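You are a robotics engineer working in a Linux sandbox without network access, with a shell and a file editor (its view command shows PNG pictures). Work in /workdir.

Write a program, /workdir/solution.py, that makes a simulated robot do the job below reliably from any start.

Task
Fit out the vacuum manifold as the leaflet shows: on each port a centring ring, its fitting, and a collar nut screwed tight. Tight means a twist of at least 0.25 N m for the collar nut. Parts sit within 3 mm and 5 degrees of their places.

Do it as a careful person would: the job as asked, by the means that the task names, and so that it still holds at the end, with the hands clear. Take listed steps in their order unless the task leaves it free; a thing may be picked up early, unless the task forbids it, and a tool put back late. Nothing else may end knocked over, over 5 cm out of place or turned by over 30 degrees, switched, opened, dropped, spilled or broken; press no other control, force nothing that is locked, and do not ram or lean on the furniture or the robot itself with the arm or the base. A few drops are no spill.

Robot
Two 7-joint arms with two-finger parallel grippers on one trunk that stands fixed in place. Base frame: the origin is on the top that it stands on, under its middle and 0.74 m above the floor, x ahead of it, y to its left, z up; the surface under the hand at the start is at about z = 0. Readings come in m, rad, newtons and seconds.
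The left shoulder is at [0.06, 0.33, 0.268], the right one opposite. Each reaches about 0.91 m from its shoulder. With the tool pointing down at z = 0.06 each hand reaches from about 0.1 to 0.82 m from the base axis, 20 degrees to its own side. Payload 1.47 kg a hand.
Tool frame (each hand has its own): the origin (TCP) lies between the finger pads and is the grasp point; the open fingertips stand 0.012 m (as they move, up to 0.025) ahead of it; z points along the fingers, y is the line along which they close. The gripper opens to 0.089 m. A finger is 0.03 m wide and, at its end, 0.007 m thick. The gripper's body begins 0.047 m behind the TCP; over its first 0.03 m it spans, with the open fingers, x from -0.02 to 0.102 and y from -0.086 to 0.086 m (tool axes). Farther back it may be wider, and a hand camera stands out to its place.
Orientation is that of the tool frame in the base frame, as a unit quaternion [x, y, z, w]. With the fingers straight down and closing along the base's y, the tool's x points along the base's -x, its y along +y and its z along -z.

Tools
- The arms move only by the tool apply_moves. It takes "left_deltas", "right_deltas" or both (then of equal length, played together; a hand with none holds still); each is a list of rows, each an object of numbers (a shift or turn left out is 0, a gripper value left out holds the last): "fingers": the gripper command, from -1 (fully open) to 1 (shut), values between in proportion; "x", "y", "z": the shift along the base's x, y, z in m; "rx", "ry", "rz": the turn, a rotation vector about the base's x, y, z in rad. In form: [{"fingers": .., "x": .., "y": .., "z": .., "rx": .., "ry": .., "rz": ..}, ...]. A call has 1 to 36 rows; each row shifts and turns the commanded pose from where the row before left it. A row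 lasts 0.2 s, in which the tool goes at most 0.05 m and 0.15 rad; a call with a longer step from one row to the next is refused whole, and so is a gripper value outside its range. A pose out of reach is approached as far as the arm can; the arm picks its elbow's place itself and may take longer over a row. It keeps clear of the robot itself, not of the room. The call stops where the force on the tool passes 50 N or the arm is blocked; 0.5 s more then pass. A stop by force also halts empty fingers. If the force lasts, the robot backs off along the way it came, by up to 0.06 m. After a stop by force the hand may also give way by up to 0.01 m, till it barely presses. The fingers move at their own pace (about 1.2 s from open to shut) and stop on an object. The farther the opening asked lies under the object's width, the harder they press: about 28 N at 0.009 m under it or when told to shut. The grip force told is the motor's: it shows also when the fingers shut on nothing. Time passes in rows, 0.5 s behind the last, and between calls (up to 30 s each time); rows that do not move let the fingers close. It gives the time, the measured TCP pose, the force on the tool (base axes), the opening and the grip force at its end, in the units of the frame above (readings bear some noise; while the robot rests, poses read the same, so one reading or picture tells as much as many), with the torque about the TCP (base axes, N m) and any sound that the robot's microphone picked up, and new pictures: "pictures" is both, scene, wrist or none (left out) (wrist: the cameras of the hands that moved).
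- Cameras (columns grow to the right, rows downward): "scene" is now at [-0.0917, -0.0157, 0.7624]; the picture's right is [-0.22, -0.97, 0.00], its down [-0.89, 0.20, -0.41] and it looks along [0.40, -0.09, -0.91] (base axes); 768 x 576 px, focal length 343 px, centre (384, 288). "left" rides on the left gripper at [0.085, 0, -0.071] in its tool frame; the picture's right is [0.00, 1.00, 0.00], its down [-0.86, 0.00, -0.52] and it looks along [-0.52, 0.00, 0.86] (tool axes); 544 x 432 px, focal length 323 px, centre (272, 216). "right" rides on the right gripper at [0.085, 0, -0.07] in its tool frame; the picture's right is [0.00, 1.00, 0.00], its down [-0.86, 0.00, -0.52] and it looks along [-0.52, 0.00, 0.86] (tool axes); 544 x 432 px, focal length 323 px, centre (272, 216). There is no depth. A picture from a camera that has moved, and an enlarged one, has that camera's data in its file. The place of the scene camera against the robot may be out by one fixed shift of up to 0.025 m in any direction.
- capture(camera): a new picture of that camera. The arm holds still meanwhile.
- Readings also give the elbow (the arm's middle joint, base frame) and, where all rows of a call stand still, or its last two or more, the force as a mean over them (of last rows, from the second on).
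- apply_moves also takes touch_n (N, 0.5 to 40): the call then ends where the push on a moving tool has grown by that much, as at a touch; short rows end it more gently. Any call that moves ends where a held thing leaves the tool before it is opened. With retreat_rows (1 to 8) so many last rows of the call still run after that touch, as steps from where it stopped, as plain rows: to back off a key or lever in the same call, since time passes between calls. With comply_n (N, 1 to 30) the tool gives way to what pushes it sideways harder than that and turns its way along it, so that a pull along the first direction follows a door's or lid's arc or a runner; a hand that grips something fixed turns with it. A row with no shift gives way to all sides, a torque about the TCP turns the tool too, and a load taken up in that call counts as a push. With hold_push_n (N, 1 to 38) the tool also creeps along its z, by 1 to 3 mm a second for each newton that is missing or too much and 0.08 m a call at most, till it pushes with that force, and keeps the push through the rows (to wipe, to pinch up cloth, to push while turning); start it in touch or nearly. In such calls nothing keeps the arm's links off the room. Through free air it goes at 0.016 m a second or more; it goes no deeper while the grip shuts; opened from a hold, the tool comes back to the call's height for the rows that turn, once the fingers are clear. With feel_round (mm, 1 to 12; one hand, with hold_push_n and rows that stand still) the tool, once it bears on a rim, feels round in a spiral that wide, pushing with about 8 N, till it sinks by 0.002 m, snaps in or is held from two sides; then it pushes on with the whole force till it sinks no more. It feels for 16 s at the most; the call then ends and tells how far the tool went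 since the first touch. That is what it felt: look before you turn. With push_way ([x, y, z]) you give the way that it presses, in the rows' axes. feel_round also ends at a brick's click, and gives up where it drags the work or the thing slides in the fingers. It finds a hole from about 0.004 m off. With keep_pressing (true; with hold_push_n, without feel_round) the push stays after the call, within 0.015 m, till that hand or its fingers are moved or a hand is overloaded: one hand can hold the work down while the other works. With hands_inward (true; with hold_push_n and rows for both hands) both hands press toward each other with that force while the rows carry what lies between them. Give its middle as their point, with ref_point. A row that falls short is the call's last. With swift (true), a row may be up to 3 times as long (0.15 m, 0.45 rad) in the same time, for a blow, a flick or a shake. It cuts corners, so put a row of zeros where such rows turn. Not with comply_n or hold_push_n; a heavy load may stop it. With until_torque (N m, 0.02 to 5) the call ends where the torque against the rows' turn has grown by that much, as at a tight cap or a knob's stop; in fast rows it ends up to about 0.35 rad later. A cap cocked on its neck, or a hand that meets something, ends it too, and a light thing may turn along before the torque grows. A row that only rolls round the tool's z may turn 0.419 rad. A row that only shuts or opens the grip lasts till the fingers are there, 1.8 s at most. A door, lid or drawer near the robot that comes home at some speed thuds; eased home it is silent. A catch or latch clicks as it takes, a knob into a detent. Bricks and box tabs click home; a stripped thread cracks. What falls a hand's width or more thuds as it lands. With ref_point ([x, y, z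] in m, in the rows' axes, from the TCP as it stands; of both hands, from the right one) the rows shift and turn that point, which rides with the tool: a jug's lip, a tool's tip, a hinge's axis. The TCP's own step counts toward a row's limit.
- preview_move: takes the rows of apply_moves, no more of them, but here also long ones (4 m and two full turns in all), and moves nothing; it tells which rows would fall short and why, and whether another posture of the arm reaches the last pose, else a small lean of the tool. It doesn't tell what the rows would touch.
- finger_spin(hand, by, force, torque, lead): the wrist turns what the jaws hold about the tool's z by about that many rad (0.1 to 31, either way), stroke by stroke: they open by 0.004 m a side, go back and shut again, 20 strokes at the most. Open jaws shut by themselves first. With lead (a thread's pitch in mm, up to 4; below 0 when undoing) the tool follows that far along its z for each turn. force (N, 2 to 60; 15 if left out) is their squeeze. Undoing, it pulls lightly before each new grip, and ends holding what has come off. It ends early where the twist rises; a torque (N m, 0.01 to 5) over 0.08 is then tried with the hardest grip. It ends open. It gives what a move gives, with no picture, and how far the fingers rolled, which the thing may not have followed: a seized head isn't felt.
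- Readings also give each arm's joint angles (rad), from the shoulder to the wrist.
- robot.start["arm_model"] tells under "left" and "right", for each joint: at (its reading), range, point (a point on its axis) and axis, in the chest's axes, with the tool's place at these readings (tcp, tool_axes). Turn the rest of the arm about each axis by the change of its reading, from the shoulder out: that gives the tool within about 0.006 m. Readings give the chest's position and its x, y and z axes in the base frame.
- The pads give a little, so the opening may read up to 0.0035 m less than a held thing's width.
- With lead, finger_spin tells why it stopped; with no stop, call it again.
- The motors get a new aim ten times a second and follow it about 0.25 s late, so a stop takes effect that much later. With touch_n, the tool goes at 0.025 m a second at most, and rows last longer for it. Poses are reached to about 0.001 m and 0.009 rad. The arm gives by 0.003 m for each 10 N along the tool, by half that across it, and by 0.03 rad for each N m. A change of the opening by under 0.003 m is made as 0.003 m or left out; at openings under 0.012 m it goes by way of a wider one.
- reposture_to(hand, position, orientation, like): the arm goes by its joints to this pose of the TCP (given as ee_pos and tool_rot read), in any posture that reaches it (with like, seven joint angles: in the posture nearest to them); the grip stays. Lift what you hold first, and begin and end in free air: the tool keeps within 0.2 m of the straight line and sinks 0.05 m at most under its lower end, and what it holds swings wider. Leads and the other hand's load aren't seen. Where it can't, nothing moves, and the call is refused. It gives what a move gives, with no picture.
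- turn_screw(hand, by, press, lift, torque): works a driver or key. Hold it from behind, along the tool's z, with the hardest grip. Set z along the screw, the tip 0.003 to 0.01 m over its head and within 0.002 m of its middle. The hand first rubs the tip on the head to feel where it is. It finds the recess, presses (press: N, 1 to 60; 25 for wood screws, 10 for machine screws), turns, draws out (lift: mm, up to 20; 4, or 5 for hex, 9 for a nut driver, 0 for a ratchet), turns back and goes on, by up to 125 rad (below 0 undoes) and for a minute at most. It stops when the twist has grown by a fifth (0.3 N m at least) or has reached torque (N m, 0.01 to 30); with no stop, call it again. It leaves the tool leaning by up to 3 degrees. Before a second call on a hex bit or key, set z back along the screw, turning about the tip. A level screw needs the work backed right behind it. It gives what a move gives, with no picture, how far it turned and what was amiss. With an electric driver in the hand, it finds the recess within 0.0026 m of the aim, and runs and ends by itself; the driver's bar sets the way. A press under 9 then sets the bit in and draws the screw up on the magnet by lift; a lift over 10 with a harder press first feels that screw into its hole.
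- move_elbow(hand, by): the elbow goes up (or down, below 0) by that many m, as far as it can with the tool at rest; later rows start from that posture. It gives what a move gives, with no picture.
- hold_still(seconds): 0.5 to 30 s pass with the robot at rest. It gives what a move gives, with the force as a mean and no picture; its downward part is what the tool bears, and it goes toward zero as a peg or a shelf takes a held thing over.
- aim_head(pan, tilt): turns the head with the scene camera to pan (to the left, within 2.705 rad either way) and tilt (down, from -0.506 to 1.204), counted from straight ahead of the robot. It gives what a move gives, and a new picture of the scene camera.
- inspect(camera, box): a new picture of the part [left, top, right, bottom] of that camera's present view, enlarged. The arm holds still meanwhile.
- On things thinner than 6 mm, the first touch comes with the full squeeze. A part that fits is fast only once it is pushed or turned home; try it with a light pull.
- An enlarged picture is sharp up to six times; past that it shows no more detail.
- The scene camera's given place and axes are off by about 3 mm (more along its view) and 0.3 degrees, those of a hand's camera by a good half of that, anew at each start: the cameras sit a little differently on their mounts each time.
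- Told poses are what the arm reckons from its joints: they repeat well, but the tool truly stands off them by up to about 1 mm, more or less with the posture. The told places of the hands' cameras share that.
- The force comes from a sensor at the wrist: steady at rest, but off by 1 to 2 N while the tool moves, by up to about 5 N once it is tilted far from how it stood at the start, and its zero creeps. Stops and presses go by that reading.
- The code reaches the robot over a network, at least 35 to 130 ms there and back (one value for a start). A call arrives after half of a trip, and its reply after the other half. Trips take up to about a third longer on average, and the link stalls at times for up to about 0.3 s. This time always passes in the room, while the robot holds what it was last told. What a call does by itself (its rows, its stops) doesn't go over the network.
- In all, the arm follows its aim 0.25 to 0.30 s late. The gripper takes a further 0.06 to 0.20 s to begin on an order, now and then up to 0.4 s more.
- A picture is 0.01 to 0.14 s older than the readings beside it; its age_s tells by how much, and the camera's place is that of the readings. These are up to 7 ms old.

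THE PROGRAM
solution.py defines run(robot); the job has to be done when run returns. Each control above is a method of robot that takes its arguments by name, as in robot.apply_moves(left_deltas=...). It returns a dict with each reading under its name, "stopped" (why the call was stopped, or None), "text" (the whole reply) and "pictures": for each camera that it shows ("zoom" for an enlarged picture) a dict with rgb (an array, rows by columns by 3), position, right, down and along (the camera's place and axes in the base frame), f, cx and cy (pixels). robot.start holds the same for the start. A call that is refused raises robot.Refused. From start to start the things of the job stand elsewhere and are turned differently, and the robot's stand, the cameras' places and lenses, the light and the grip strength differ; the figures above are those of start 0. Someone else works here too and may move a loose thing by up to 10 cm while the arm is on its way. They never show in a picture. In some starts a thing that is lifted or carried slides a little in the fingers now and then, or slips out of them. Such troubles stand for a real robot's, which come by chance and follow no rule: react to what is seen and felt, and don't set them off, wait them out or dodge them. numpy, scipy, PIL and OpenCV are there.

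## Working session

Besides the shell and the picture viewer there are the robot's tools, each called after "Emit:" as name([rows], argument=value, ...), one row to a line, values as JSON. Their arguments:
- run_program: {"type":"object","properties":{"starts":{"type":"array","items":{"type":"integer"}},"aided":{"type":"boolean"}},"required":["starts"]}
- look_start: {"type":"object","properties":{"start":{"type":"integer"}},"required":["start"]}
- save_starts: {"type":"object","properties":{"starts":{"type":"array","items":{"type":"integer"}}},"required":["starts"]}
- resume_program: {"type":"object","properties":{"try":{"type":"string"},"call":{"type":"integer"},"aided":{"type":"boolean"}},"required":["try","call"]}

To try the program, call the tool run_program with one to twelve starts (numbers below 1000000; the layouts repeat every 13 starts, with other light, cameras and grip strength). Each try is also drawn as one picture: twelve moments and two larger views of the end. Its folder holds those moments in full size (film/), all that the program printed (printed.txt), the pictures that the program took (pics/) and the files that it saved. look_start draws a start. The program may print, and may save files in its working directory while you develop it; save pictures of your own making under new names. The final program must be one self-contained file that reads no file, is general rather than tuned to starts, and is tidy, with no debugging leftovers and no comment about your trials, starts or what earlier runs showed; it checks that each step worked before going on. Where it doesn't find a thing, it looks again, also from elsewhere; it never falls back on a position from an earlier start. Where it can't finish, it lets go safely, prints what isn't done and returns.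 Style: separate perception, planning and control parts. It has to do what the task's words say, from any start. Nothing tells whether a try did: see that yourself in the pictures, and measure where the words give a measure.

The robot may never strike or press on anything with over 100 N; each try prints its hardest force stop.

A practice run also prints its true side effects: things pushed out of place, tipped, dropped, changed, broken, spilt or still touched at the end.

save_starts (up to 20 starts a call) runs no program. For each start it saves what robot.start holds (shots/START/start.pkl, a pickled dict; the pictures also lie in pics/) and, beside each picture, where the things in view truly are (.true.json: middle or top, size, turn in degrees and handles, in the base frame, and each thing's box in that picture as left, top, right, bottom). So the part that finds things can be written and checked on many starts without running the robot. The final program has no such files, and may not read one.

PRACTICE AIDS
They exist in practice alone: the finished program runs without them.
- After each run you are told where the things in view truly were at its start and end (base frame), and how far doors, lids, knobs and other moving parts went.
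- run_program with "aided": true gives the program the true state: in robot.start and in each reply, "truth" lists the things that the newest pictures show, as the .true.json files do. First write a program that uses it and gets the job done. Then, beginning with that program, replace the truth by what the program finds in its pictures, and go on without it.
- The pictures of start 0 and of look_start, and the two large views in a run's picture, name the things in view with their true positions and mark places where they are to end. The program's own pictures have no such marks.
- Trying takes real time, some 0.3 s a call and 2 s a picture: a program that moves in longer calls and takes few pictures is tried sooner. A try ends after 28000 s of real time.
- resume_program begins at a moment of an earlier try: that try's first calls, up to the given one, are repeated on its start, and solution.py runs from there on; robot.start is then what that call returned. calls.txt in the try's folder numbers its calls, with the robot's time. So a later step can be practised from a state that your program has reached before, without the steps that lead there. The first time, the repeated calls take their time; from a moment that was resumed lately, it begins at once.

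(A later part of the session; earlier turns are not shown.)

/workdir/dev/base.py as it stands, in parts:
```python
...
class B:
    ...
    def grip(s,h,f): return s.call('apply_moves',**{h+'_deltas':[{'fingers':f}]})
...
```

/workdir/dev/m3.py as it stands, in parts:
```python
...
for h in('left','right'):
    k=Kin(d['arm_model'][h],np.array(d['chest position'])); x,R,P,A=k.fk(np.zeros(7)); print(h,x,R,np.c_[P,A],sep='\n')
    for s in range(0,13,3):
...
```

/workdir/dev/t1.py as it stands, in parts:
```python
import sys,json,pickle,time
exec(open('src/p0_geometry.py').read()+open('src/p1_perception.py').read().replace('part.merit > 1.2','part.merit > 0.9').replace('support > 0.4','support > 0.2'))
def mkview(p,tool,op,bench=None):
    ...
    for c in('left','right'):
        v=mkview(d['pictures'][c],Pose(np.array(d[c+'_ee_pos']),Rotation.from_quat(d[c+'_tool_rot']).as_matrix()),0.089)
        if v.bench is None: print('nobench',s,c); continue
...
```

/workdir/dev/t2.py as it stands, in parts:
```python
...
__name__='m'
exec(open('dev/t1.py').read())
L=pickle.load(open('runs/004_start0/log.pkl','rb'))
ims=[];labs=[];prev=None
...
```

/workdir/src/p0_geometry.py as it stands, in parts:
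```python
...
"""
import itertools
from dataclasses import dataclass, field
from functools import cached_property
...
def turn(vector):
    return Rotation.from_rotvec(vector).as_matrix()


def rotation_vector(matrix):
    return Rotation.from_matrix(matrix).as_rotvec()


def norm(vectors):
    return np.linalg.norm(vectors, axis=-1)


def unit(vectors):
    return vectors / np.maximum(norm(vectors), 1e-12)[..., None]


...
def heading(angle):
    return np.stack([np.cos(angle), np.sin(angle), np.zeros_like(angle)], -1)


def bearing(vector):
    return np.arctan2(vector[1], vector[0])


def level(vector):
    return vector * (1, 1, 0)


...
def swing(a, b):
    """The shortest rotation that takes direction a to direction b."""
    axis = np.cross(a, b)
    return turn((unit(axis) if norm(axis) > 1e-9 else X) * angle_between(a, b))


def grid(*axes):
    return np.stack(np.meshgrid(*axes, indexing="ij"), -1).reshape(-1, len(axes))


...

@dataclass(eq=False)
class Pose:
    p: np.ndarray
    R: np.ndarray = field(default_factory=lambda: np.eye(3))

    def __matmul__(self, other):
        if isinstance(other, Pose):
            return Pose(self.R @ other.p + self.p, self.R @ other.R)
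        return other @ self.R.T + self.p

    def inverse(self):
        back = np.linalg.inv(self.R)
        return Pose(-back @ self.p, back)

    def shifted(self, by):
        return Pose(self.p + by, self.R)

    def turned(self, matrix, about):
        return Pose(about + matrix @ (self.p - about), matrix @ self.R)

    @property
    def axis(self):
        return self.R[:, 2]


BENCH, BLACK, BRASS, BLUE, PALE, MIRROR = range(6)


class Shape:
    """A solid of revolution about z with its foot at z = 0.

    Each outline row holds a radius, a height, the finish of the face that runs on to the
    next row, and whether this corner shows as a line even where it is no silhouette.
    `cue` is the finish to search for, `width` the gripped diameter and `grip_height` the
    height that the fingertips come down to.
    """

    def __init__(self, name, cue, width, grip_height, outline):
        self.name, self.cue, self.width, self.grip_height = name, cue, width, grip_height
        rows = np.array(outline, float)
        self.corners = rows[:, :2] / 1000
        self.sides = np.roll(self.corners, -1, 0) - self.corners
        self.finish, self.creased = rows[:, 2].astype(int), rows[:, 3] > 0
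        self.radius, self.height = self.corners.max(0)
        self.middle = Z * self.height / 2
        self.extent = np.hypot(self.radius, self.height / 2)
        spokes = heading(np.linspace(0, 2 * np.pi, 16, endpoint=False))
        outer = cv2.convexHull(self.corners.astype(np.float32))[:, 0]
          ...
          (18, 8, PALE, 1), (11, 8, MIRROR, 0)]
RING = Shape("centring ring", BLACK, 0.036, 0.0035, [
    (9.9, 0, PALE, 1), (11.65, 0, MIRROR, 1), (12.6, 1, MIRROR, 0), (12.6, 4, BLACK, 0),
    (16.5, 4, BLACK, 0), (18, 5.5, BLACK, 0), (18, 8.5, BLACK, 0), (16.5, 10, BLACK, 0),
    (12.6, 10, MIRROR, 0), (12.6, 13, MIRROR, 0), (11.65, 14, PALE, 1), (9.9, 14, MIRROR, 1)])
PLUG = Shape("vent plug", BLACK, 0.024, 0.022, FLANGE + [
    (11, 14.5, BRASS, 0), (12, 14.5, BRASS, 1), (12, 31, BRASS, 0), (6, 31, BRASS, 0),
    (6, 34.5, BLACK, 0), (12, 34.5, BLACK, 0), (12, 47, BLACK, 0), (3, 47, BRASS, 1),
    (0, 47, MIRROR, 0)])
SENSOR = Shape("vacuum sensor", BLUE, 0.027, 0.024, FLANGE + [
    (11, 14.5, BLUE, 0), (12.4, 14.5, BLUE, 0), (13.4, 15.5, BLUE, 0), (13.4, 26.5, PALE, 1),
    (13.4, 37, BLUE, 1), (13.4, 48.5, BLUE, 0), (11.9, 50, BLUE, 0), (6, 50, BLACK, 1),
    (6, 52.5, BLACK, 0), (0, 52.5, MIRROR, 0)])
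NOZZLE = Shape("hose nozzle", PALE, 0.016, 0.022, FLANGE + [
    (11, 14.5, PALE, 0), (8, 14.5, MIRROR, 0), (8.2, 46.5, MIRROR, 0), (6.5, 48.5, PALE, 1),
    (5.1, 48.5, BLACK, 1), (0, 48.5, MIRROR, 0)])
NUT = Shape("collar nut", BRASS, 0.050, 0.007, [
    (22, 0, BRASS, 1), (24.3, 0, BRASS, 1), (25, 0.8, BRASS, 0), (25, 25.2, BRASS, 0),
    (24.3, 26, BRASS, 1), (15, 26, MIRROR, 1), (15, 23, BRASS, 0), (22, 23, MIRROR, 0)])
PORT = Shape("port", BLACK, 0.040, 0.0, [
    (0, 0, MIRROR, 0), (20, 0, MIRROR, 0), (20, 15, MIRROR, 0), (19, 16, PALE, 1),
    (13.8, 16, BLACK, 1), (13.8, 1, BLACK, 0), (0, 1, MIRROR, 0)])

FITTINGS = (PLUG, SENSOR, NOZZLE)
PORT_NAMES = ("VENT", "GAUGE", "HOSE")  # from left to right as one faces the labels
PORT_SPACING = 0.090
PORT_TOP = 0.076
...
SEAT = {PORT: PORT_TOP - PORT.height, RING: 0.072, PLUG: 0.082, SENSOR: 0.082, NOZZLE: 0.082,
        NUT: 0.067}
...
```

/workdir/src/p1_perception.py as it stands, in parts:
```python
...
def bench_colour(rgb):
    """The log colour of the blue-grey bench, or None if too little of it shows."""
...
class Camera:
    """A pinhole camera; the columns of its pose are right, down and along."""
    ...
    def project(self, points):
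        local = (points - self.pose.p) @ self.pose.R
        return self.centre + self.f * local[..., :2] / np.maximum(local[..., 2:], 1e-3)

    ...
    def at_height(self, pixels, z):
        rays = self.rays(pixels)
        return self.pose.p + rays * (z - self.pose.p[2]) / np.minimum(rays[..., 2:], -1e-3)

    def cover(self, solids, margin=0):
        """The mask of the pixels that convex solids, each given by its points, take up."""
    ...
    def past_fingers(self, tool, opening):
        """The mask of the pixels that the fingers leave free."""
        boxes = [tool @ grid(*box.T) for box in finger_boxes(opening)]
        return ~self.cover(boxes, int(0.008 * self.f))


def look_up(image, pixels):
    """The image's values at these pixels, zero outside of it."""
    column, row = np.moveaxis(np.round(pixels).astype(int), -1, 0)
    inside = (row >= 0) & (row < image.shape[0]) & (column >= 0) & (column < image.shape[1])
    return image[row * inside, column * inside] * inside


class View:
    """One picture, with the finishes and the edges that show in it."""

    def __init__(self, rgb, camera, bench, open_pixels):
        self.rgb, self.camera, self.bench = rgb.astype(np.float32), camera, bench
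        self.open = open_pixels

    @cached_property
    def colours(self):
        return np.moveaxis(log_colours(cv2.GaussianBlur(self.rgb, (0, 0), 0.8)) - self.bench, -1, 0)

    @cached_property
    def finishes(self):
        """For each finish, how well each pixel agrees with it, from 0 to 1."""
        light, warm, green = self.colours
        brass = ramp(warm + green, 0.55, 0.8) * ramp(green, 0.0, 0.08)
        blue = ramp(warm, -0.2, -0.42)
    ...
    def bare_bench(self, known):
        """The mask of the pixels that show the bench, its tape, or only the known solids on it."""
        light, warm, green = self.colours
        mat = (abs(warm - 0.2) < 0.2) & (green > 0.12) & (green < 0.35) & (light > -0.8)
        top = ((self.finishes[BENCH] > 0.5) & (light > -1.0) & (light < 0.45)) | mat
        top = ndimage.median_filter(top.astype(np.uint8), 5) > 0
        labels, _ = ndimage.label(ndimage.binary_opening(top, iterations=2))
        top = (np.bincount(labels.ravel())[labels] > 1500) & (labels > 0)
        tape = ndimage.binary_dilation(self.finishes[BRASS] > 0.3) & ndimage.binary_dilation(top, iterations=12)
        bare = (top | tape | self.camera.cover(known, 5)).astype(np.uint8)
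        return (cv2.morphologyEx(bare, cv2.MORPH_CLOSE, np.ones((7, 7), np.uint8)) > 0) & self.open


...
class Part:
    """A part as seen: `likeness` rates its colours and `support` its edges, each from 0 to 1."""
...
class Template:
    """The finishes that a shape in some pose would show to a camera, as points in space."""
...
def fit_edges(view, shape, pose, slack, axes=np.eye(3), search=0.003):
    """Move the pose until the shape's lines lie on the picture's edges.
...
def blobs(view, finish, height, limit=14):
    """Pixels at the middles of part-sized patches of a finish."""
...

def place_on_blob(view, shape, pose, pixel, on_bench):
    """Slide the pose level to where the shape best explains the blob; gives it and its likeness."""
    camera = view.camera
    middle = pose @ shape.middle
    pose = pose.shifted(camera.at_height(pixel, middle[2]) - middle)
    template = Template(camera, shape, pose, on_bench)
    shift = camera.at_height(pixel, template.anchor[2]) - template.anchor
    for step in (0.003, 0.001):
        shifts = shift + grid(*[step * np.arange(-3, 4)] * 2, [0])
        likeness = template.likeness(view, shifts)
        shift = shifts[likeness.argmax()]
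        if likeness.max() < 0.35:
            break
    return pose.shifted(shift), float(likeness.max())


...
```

View /workdir/view/c.png

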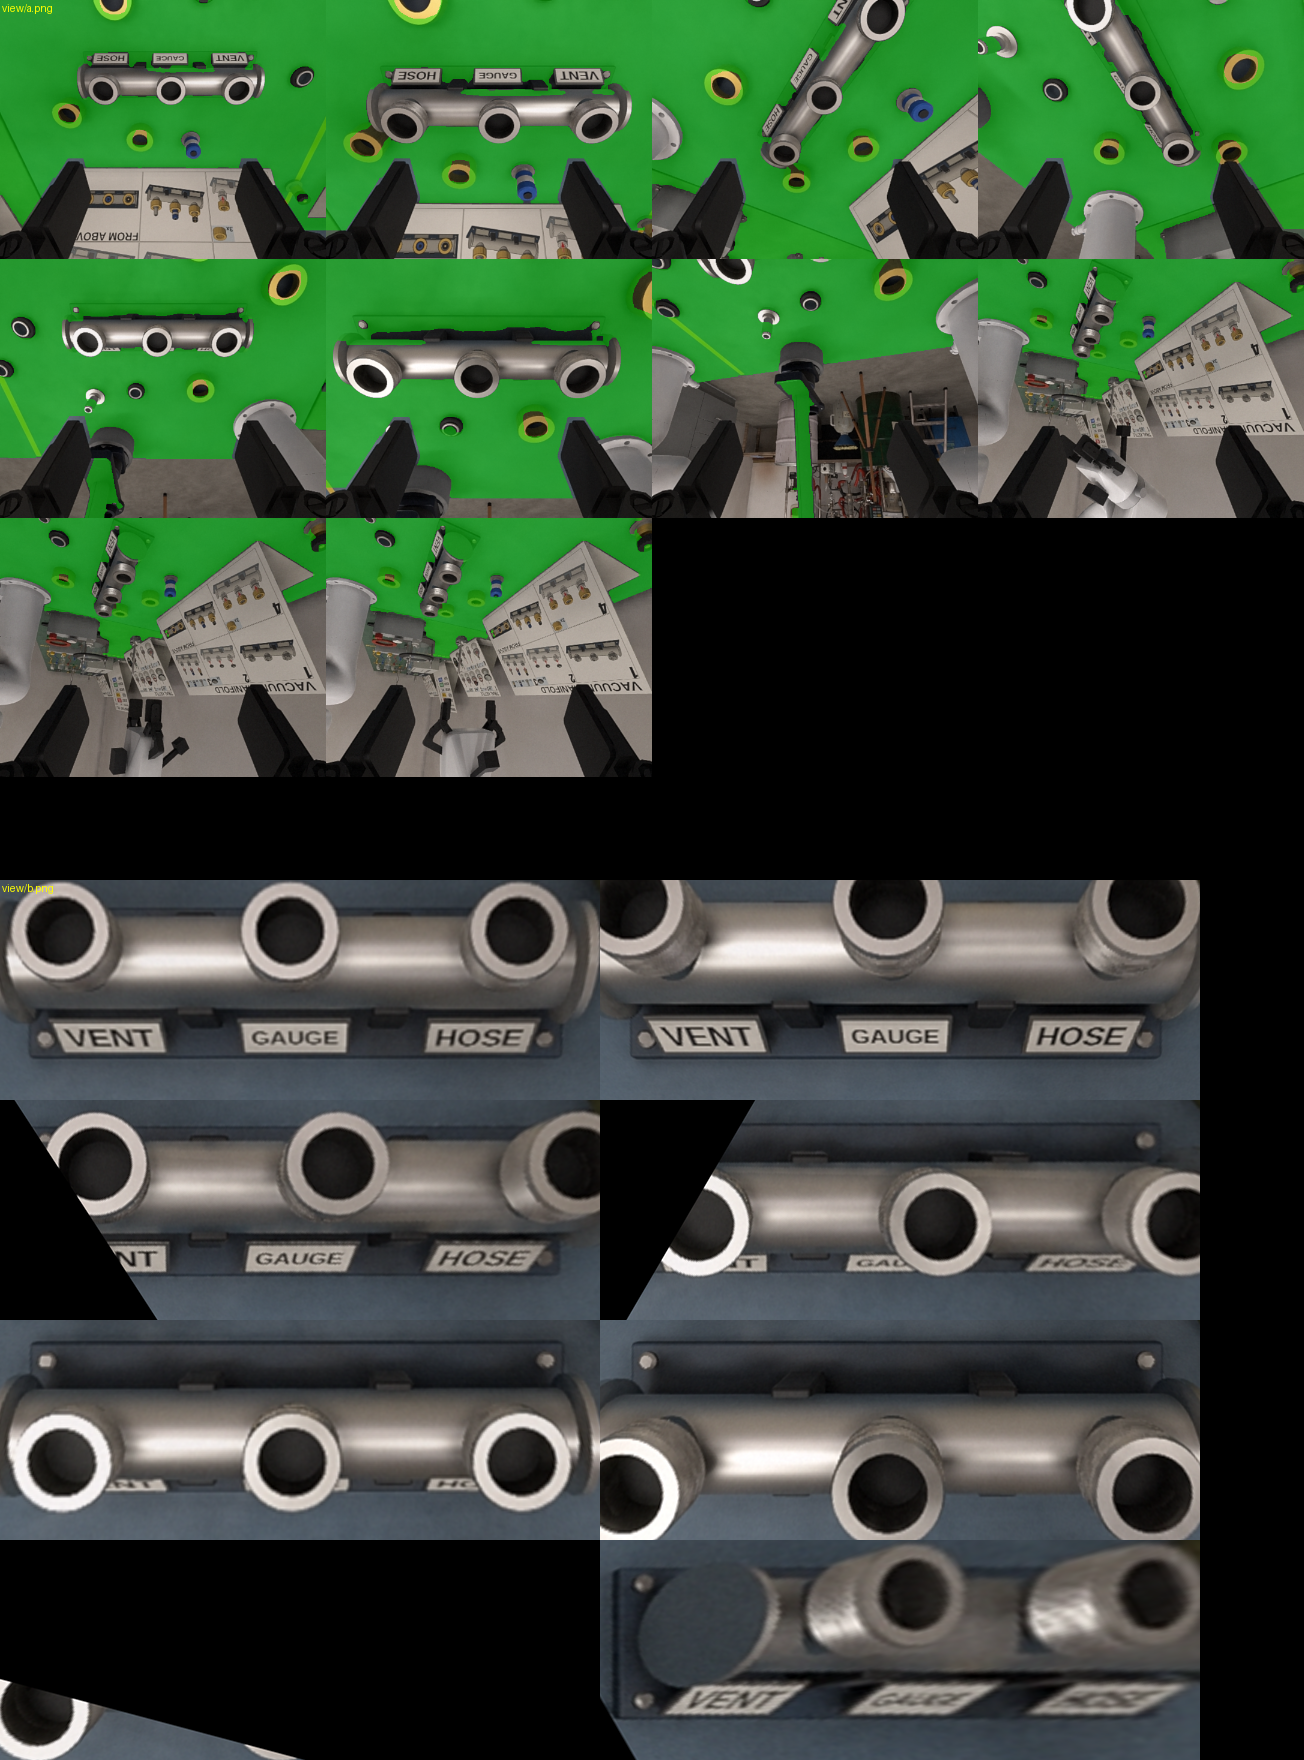

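```bash
cd /workdir && cp -r src src_v0 && python3 - <<'EOF'
import re
s=open('src/p0_geometry.py').read()
s=s.replace("import itertools\n","import copy\nimport itertools\n")
s=s.replace('''    `cue` is the finish to search for, `width` the gripped diameter and `grip_height` the
    height that the fingertips come down to.
    """

    def __init__(self, name, cue, width, grip_height, outline):
        self.name, self.cue, self.width, self.grip_height = name, cue, width, grip_height
''','''    `cue` is the finish to search for. `grip` holds the gripped diameter, the height of the
    grip on the axis and how far the fingertips reach past that point.
    """

    def __init__(self, name, cue, grip, outline):
        self.name, self.cue = name, cue
        self.width, self.waist, self.overlap = grip[0] / 1000, Z * grip[1] / 1000, grip[2] / 1000
''')
s=s.replace('BLACK, 0.036, 0.0035,','BLACK, (36, 7, 3.5),').replace('BLACK, 0.024, 0.022,','BLACK, (24, 33, 11),').replace('BLUE, 0.027, 0.024,','BLUE, (27, 33, 11),').replace('PALE, 0.016, 0.022,','PALE, (16, 31, 11),').replace('BRASS, 0.050, 0.007,','BRASS, (50, 13, 6),').replace('BLACK, 0.040, 0.0,','BLACK, (40, 8, 0),')
s=s.replace('''FITTINGS = (PLUG, SENSOR, NOZZLE)
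PORT_NAMES = ("VENT", "GAUGE", "HOSE")  # from left to right as one faces the labels
''','''FITTINGS = {"VENT": PLUG, "GAUGE": SENSOR, "HOSE": NOZZLE}
LOOSE_SHAPES = (RING, PLUG, SENSOR, NOZZLE, NUT)
''')
s+='''

@dataclass(eq=False)
class Block:
    """A box with rounded upright edges; without length and width it is a cylinder."""
    pose: Pose
    height: float
    radius: float = 0.0
    half_sides: tuple = (0.0, 0.0)

    def distance(self, points):
        local = (points - self.pose.p) @ self.pose.R
        aside = norm(np.maximum(abs(local[..., :2]) - self.half_sides, 0)) - self.radius
        return np.maximum(aside, abs(local[..., 2] - self.height / 2) - self.height / 2)

    @property
    def hull(self):
        spokes = heading((np.arange(16) + 0.5) * np.pi / 8)
        foot = spokes * self.radius + np.sign(spokes) * (*self.half_sides, 0)
        return self.pose @ np.concatenate([foot, foot + Z * self.height])


# The camera post with its foot and bracket, and the bases of the arms.
ROBOT_STAND = [Block(Pose(np.array([0.0, 0.0, 0.0])), 0.09, radius=0.05),
               Block(Pose(np.array([-0.01, 0.0, 0.09])), 0.017, half_sides=(0.09, 0.026)),
               Block(Pose(np.array([-0.008, 0.0, 0.1])), 0.7, half_sides=(0.023, 0.015)),
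               Block(Pose(np.array([0.06, 0.33, 0.0])), 0.33, radius=0.063),
               Block(Pose(np.array([0.06, -0.33, 0.0])), 0.33, radius=0.063)]
'''
open('src/p0_geometry.py','w').write(s)

s=open('src/p1_perception.py').read()
s=s.replace('''    @cached_property
    def colours(self):''','''    def without(self, solids):
        """The same picture with the pixels of these solids left out."""
        view = copy.copy(self)
        view.open = self.open & ~self.camera.cover(solids, int(0.006 * self.camera.f))
        return view

    def shows(self, points):
        return look_up(self.open, self.camera.project(points))

    @cached_property
    def colours(self):''')
s=s.replace('''    @property
    def tilt(self):''','''    @property
    def block(self):
        return Block(self.pose, self.shape.height, self.shape.radius)

    @property
    def tilt(self):''')
s=s[:s.index('def place_on_blob')]
s+='''def match_colours(view, shape, pose, on_bench, blob=None):
    """Slide the pose level, from the blob's pixel if one is given, to where the colours fit best."""
    camera, shift = view.camera, np.zeros(3)
    if blob is not None:
        middle = pose @ shape.middle
        pose = pose.shifted(camera.at_height(blob, middle[2]) - middle)
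    template = Template(camera, shape, pose, on_bench)
    if blob is not None:
        shift = camera.at_height(blob, template.anchor[2]) - template.anchor
    for step in (0.003, 0.001):
        shifts = shift + grid(*[step * np.arange(-3, 4)] * 2, [0])
        likeness = template.likeness(view, shifts) - norm(shifts - shift)
        shift = shifts[likeness.argmax()]
        if likeness.max() < 0.35:
            break
    return Part(shape, pose.shifted(shift), float(likeness.max()), 0.0)


def match_upright(view, shape, pose, blob=None):
    """The best upright part near this pose or blob, with its foot at the pose's height."""
    foot = pose.p[2]
    part = match_colours(view, shape, pose, foot < 0.001, blob)
    if part.likeness < 0.45:
        return part
    pose, support = fit_edges(view, shape, part.pose, (0.01, 0.01, 0.001, 0.005, 0.005, 1e-6))
    middle = view.camera.at_height(view.camera.project(pose @ shape.middle), foot + shape.height / 2)
    return Part(shape, Pose(middle - shape.middle), part.likeness, support)


def match_freely(view, part):
    """The same part with its height and its tilt measured too."""
    pose, support = fit_edges(view, part.shape, part.pose, (0.01, 0.01, 0.005, 0.2, 0.2, 0.2), search=0.002)
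    return Part(part.shape, pose, part.likeness, support)


PLAUSIBLE, CERTAIN = 1.0, 1.25  # merits of a part in a whole picture and in an enlarged one


def find_standing(view, shape, foot=0.0):
    """All that looks like an upright part of this shape with its foot at this height."""
    matches = [match_upright(view, shape, Pose(Z * foot), blob)
               for blob in blobs(view, shape.cue, foot + shape.height / 2)]
    return distinct(part for part in matches if part.merit > PLAUSIBLE)


def distinct(parts):
    """The best of each bunch of parts that claim the same room."""
    kept = []
    for part in sorted(parts, key=lambda part: -part.merit):
        if all(norm(part.middle - other.middle) > 0.03 for other in kept):
            kept.append(part)
    return kept


def find_held(view, tool, load, opening):
    """The load, in the tool frame, after any sliding or swinging between the fingers."""
    shape = load.shape
    squash = np.diag([1, min(1, opening / shape.width) if shape is RING else 1, 1])
    hand = tool @ Pose(np.zeros(3), squash)

    def fitted(pose, slack):
        pose, support = fit_edges(view, shape, hand @ pose, slack, tool.R, search=0.004)
        pose = tool.inverse() @ pose
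        return Part(shape, Pose(pose.p, swing(Z, unit(pose.axis))), support=support)

    unmoved = fitted(load.pose, (0.004, 0.003, 1e-5, 1e-5, 1e-5, 1e-6))
    moved = unmoved
    for pitch, slide in sorted(grid(np.arange(-3, 4) * 0.15, (0, 0.005, 0.01)), key=lambda way: norm(way / (30, 1))):
        guess = load.pose.turned(turn(Y * pitch), load.pose @ shape.waist).shifted(Z * slide)
        moved = max(moved, fitted(guess, (0.004, 0.003, 0.002, 0.002, 0.1, 1e-6)), key=lambda part: part.support)
        if moved.support > 0.75:
            break
    return moved if moved.support > unmoved.support + 0.06 else unmoved


def lettering(word, width, height):
    """The word in dark capitals of this size on a pale ground."""
    sheet = np.zeros((120, 480), np.uint8)
    cv2.putText(sheet, word, (10, 100), cv2.FONT_HERSHEY_SIMPLEX, 3, 255, 10)
    left, top, wide, high = cv2.boundingRect(sheet)
    ink = cv2.resize(sheet[top:top + high, left:left + wide], (width, height), interpolation=cv2.INTER_AREA)
    return cv2.GaussianBlur(255 - np.pad(ink, 3).astype(np.float32), (0, 0), 1)


class Manifold:
    """The manifold, with its origin under the middle port and y along the row of ports."""

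    def __init__(self, pose):
        self.pose = pose
        self.stacks = [[PORT] for _ in FITTINGS]
        self.label_scores = np.zeros((len(FITTINGS), len(FITTINGS)))

    @classmethod
    def find(cls, view):
        ports = [level(part.pose.p) for part in find_standing(view, PORT, SEAT[PORT])]
        for first, middle, last in itertools.permutations(sorted(ports, key=lambda p: -p[1]), 3):
            if abs(norm(first - last) - 2 * PORT_SPACING) < 0.006 and norm(first + last - 2 * middle) < 0.008:
                return cls(cls.pose_from(first, last))
        return None

    @staticmethod
    def pose_from(first, last):
        return Pose(level(first + last) / 2, turn(Z * (bearing(first - last) - np.pi / 2)))

    def home(self, port, shape):
        """The part as it sits on this port when it is home."""
        return Part(shape, Pose(self.pose @ np.array([0, (1 - port) * PORT_SPACING, SEAT[shape]])))

    def stack(self, port):
        return [self.home(port, shape) for shape in self.stacks[port]]

    def blocks(self, without=None):
        body = [Block(self.pose, 0.014, half_sides=(0.038, 0.134)),
                Block(self.pose, 0.062, half_sides=(0.028, 0.134))]
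        return body + [part.block for port in range(len(FITTINGS)) if port != without for part in self.stack(port)]

    def match(self, view, port, shape):
        """What the view shows of such a part on this port."""
        if shape is NUT:
            view = view.without([part.pose @ (part.shape.hull * (0.75, 0.75, 0.8) + Z * 0.011)
                                 for part in self.stack(port) if part.shape in FITTINGS.values()])
        return match_upright(view, shape, self.home(port, shape).pose)

    def read_labels(self, view):
        """Rate each name against each of the sloping labels on the camera's side."""
        side = np.sign((self.pose.inverse() @ view.camera.pose.p)[0])
        down, right = np.array([0.75 * side, 0, -0.66]), side * Y
        rows, columns = np.arange(-0.016, 0.016, 0.0005), np.arange(-0.03, 0.03, 0.0005)
        for port, scores in enumerate(self.label_scores):
            points = grid(rows, columns) @ [down, right] + (0.03 * side, (1 - port) * PORT_SPACING, 0.014)
            pixels = view.camera.project(self.pose @ points).reshape(len(rows), -1, 2)
            label = cv2.remap(view.rgb.mean(2), pixels.astype(np.float32), None, cv2.INTER_CUBIC)
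            for k, word in enumerate(FITTINGS):
                for width, height in itertools.product(range(76, 96, 4), (20, 24, 28)):
                    fit = cv2.matchTemplate(label, lettering(word, width, height), cv2.TM_CCOEFF_NORMED)
                    scores[k] = max(scores[k], fit.max())

    @property
    def names(self):
        """The ports' names by their labels, or None while these are not legible."""
        ports = range(len(FITTINGS))
        order = max(itertools.permutations(ports), key=lambda order: self.label_scores[ports, order].sum())
        return [list(FITTINGS)[k] for k in order] if self.label_scores[ports, order].mean() > 0.55 else None


class Eye:
    """A hand camera: makes views of its pictures and learns how it truly sits on its mount."""

    MOUNT_SLACK = np.array([0.0015, 0.0015, 0.002, 0.003, 0.003, 0.003])

    def __init__(self):
        self.correction = Pose(np.zeros(3))
        self.calibrated = False
        self.bench = np.array([4.5, -0.3, 0.03])

    def view(self, picture, tool, opening, enlarged=False):
        axes = Rotation.from_matrix(np.c_[picture["right"], picture["down"], picture["along"]])
        camera = Camera(Pose(np.array(picture["position"]), axes.as_matrix()) @ self.correction, picture["f"],
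                        np.array([picture["cx"], picture["cy"]]) - 0.5, picture["rgb"].shape[:2])
        bench = None if enlarged else bench_colour(picture["rgb"])
        if bench is not None:
            self.bench = bench
        return View(picture["rgb"], camera, self.bench, camera.past_fingers(tool, opening))

    def calibrate(self, sightings):
        """Make sightings (camera pose, landmark, point) agree; gives where the landmarks then are."""
        told = [pose @ self.correction.inverse() for pose, _, _ in sightings]
        sights = [pose.inverse() @ point for pose, _, point in sightings]
        marks = np.array([mark for _, mark, _ in sightings])
        heights = np.array([point[2] for _, _, point in sightings])
        averaging = (marks[:, None] == marks) / np.sum(marks[:, None] == marks, 1, keepdims=True)

        def correction(x):
            return Pose((x * self.MOUNT_SLACK)[:3], turn((x * self.MOUNT_SLACK)[3:]))

        def places(x):
            eyes = np.array([pose @ correction(x).p for pose in told])
            rays = np.array([pose @ correction(x) @ sight for pose, sight in zip(told, sights)]) - eyes
            return eyes + rays * ((heights - eyes[:, 2]) / rays[:, 2])[:, None]

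        def misfit(x):
            points = places(x)
            return np.r_[(points - averaging @ points)[:, :2].ravel() / 0.0004, x]

        best = least_squares(misfit, np.zeros(6), loss="soft_l1", f_scale=2).x
        self.correction, self.calibrated = correction(best), True
        return dict(zip(marks, averaging @ places(best)))


class BenchMap:
    """For each cell of the bench, how tall an unknown thing there could be and how well it was searched."""

    CELL, TALLEST = 0.01, 0.28
    CORNER, SIZE = np.array([-0.3, -1.2, 0.0]), (130, 240)

    def __init__(self):
        self.cells = (self.CORNER + self.CELL * grid(*map(np.arange, self.SIZE), [0])).reshape(*self.SIZE, 3)
        self.ceiling = np.full(self.SIZE, self.TALLEST)
        self.unsearched = np.ones(self.SIZE)
        for block in ROBOT_STAND:
            self.ceiling[block.distance(self.cells + Z * block.pose.p[2]) < 0.02] = 0

    def at(self, layer, points):
        return look_up(layer, (points - self.CORNER)[..., 1::-1] / self.CELL)

    def carve(self, view, known):
        """Lower the ceiling to every line of sight that reaches the bare bench."""
        bare = ndimage.binary_erosion(view.bare_bench(known), iterations=2)
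        for height in np.arange(0, self.TALLEST, 0.02):
            if height < view.camera.pose.p[2] - 0.08:
                free = look_up(bare, view.camera.project(self.cells + Z * height))
                self.ceiling[free] = np.minimum(self.ceiling[free], height)
        searched = self.in_sight(view.camera, view.open, self.cells)
        empty = look_up(bare, view.camera.project(self.cells))
        self.unsearched[searched] *= np.where(empty, 0.05, 0.5)[searched]

    @staticmethod
    def in_sight(camera, open_pixels, cells):
        """Whether a part on each cell would show whole, and large enough to be known."""
        return (look_up(open_pixels, camera.project(cells)) & look_up(open_pixels, camera.project(cells + Z * 0.05))
                & (norm(cells - camera.pose.p) < min(0.56, 1.6 * camera.pose.p[2])))


class Scene:
    """All that is known of the bench: the manifold, the loose parts and the free room."""

    def __init__(self):
        self.manifold, self.loose, self.map = None, [], BenchMap()

    def parts(self, shape):
        return [part for part in self.loose if part.shape is shape]

    def blocks(self, without=None):
        """The known things on the bench, but for one loose part or one port's stack."""
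        fixed = self.manifold.blocks(without) if self.manifold else []
        return fixed + [part.block for part in self.loose if part is not without]

    def observe(self, view, magnify):
        """Bring all up to date from a view; `magnify` gives an enlarged view of some points."""
        self.manifold = self.manifold or Manifold.find(view)
        bench = view.without([block.hull for block in self.manifold.blocks()[2:]] if self.manifold else [])
        seen = distinct(part for shape in LOOSE_SHAPES for part in find_standing(bench, shape))
        self.loose = [part for part in self.loose if not self.has_gone(bench, part)]
        for part in seen:
            if bench.shows(part.hull).mean() > 0.7:
                self.note(part, magnify)
        self.map.carve(view, [block.hull for block in self.blocks()])

    @staticmethod
    def has_gone(view, part):
        if not view.shows(part.hull).all() or norm(part.middle - view.camera.pose.p) > 0.3:
            return False
        return Template(view.camera, part.shape, part.pose, False).likeness(view, np.zeros((1, 3)))[0] < 0.15

    def note(self, part, magnify):
        """Move a known part to where it now shows, or take up a new one after a closer look."""
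        for known in self.parts(part.shape):
            if norm(known.middle - part.middle) < 0.01 and known.tilt < 0.1:
                known.pose = part.pose
                return
        part = match_upright(magnify(part.hull), part.shape, part.pose)
        rivals = [known for known in self.loose if norm(known.middle - part.middle) < 0.03]
        if part.merit > max([CERTAIN] + [rival.merit for rival in rivals if rival.shape is not part.shape]):
            self.loose = [known for known in self.loose if known not in rivals] + [part]
'''
open('src/p1_perception.py','w').write(s)
EOF
cat > dev/t3.py <<'EOF'
import sys; sys.argv=['x']
__name__='m'
exec(open('dev/t1.py').read())
L=pickle.load(open('runs/004_start0/log.pkl','rb'))
eye=Eye(); S=[]
for e in L:
    c=e['cam']
    if c!='right' or e['kind']=='zoom': continue
    st=e['state']; tool=Pose(np.array(st[c+'_ee_pos']),Rotation.from_quat(st[c+'_tool_rot']).as_matrix())
    v=eye.view(e['pic'],tool,st[c+'_opening'])
    m=Manifold.find(v)
    if m:
        t=time.time(); m.read_labels(v); print(v.bench.round(2),m.pose.p.round(4),m.names,m.label_scores.round(2).tolist(),round(time.time()-t,2))
        S+=[(v.camera.pose,k,m.match(v,k,PORT).middle) for k in range(3)]
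print(eye.calibrate(S),eye.correction.p,rotation_vector(eye.correction.R))
d=pickle.load(open('shots/0/start.pkl','rb')); print(d.keys()); print(d['arm_model']['right'])
EOF
python3 dev/t3.py
```

```text
[ 4.46 -0.23  0.01] [ 0.26   -0.1076  0.    ] ['VENT', 'GAUGE', 'HOSE'] [[0.89, 0.38, 0.44], [0.41, 0.62, 0.35], [0.33, 0.41, 0.88]] 0.09
[ 4.5  -0.23  0.01] [ 0.2601 -0.1078  0.    ] ['VENT', 'GAUGE', 'HOSE'] [[0.88, 0.33, 0.41], [0.37, 0.57, 0.32], [0.32, 0.41, 0.89]] 0.09
[ 4.5  -0.24  0.01] [ 0.2603 -0.1075  0.    ] ['VENT', 'GAUGE', 'HOSE'] [[0.31, 0.16, 0.13], [0.37, 0.59, 0.28], [0.33, 0.36, 0.83]] 0.09
[ 4.52 -0.23  0.01] [ 0.2609 -0.1078  0.    ] None [[0.19, 0.15, 0.14], [0.37, 0.36, 0.36], [0.37, 0.36, 0.35]] 0.09
[ 4.51 -0.22  0.01] [ 0.2609 -0.1081  0.    ] None [[0.34, 0.31, 0.37], [0.34, 0.27, 0.3], [0.36, 0.26, 0.29]] 0.09
[ 4.54 -0.21  0.01] [ 0.2606 -0.1083  0.    ] None [[0.26, 0.21, 0.25], [0.23, 0.25, 0.23], [0.24, 0.21, 0.17]] 0.09
{np.int64(0): array([ 0.26030426, -0.01804967,  0.068     ]), np.int64(1): array([ 0.26034654, -0.10801691,  0.068     ]), np.int64(2): array([ 0.26050011, -0.19787909,  0.068     ])} [-0.00010589  0.00014211  0.00033843] [-0.00073904 -0.0005383  -0.00027836]
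dict_keys(['stopped', 'text', 'time_s', 'left_ee_pos', 'left_tool_rot', 'left_ft_force', 'left_moment', 'left_opening', 'left_gripper_force', 'left_joint angles', 'left_elbow', 'right_ee_pos', 'right_tool_rot', 'right_ft_force', 'right_moment', 'right_opening', 'right_gripper_force', 'right_joint angles', 'right_elbow', 'chest position', 'chest axes', 'head pan, tilt', 'pictures', 'arm_model'])
{'at': [1.28683, -0.76498, -0.77213, 2.28725, -0.50789, 1.47079, -2.411], 'range': [[-3.05433, 3.05433], [-2.02458, 2.05949], [-3.05433, 3.05433], [-0.05236, 3.15905], [-3.05433, 3.05433], [-1.65806, 3.10669], [-3.05433, 3.05433]], 'point': [[0.06, -0.33, 0.0], [0.06, -0.33, 0.0], [0.0031, -0.5248, 0.2114], [0.0459, -0.509, 0.2374], [0.3301, -0.3054, 0.2708], [0.3301, -0.3054, 0.2708], [0.3868, -0.2548, 0.1738]], 'axis': [[0.0, 0.0, 1.0], [-0.9599, 0.2802, 0.0], [-0.1941, -0.6648, 0.7214], [-0.5466, 0.6839, 0.4832], [0.7418, 0.6632, -0.0996], [-0.6666, 0.7454, -0.0009], [0.0009, -0.0005, -1.0]], 'slides': [False, False, False, False, False, False, False], 'tcp': [0.3869, -0.2549, 0.024], 'tool_axes': [[-1.0, 0.0009, -0.0009], [0.0009, 1.0, -0.0005], [0.0009, -0.0005, -1.0]]}
```

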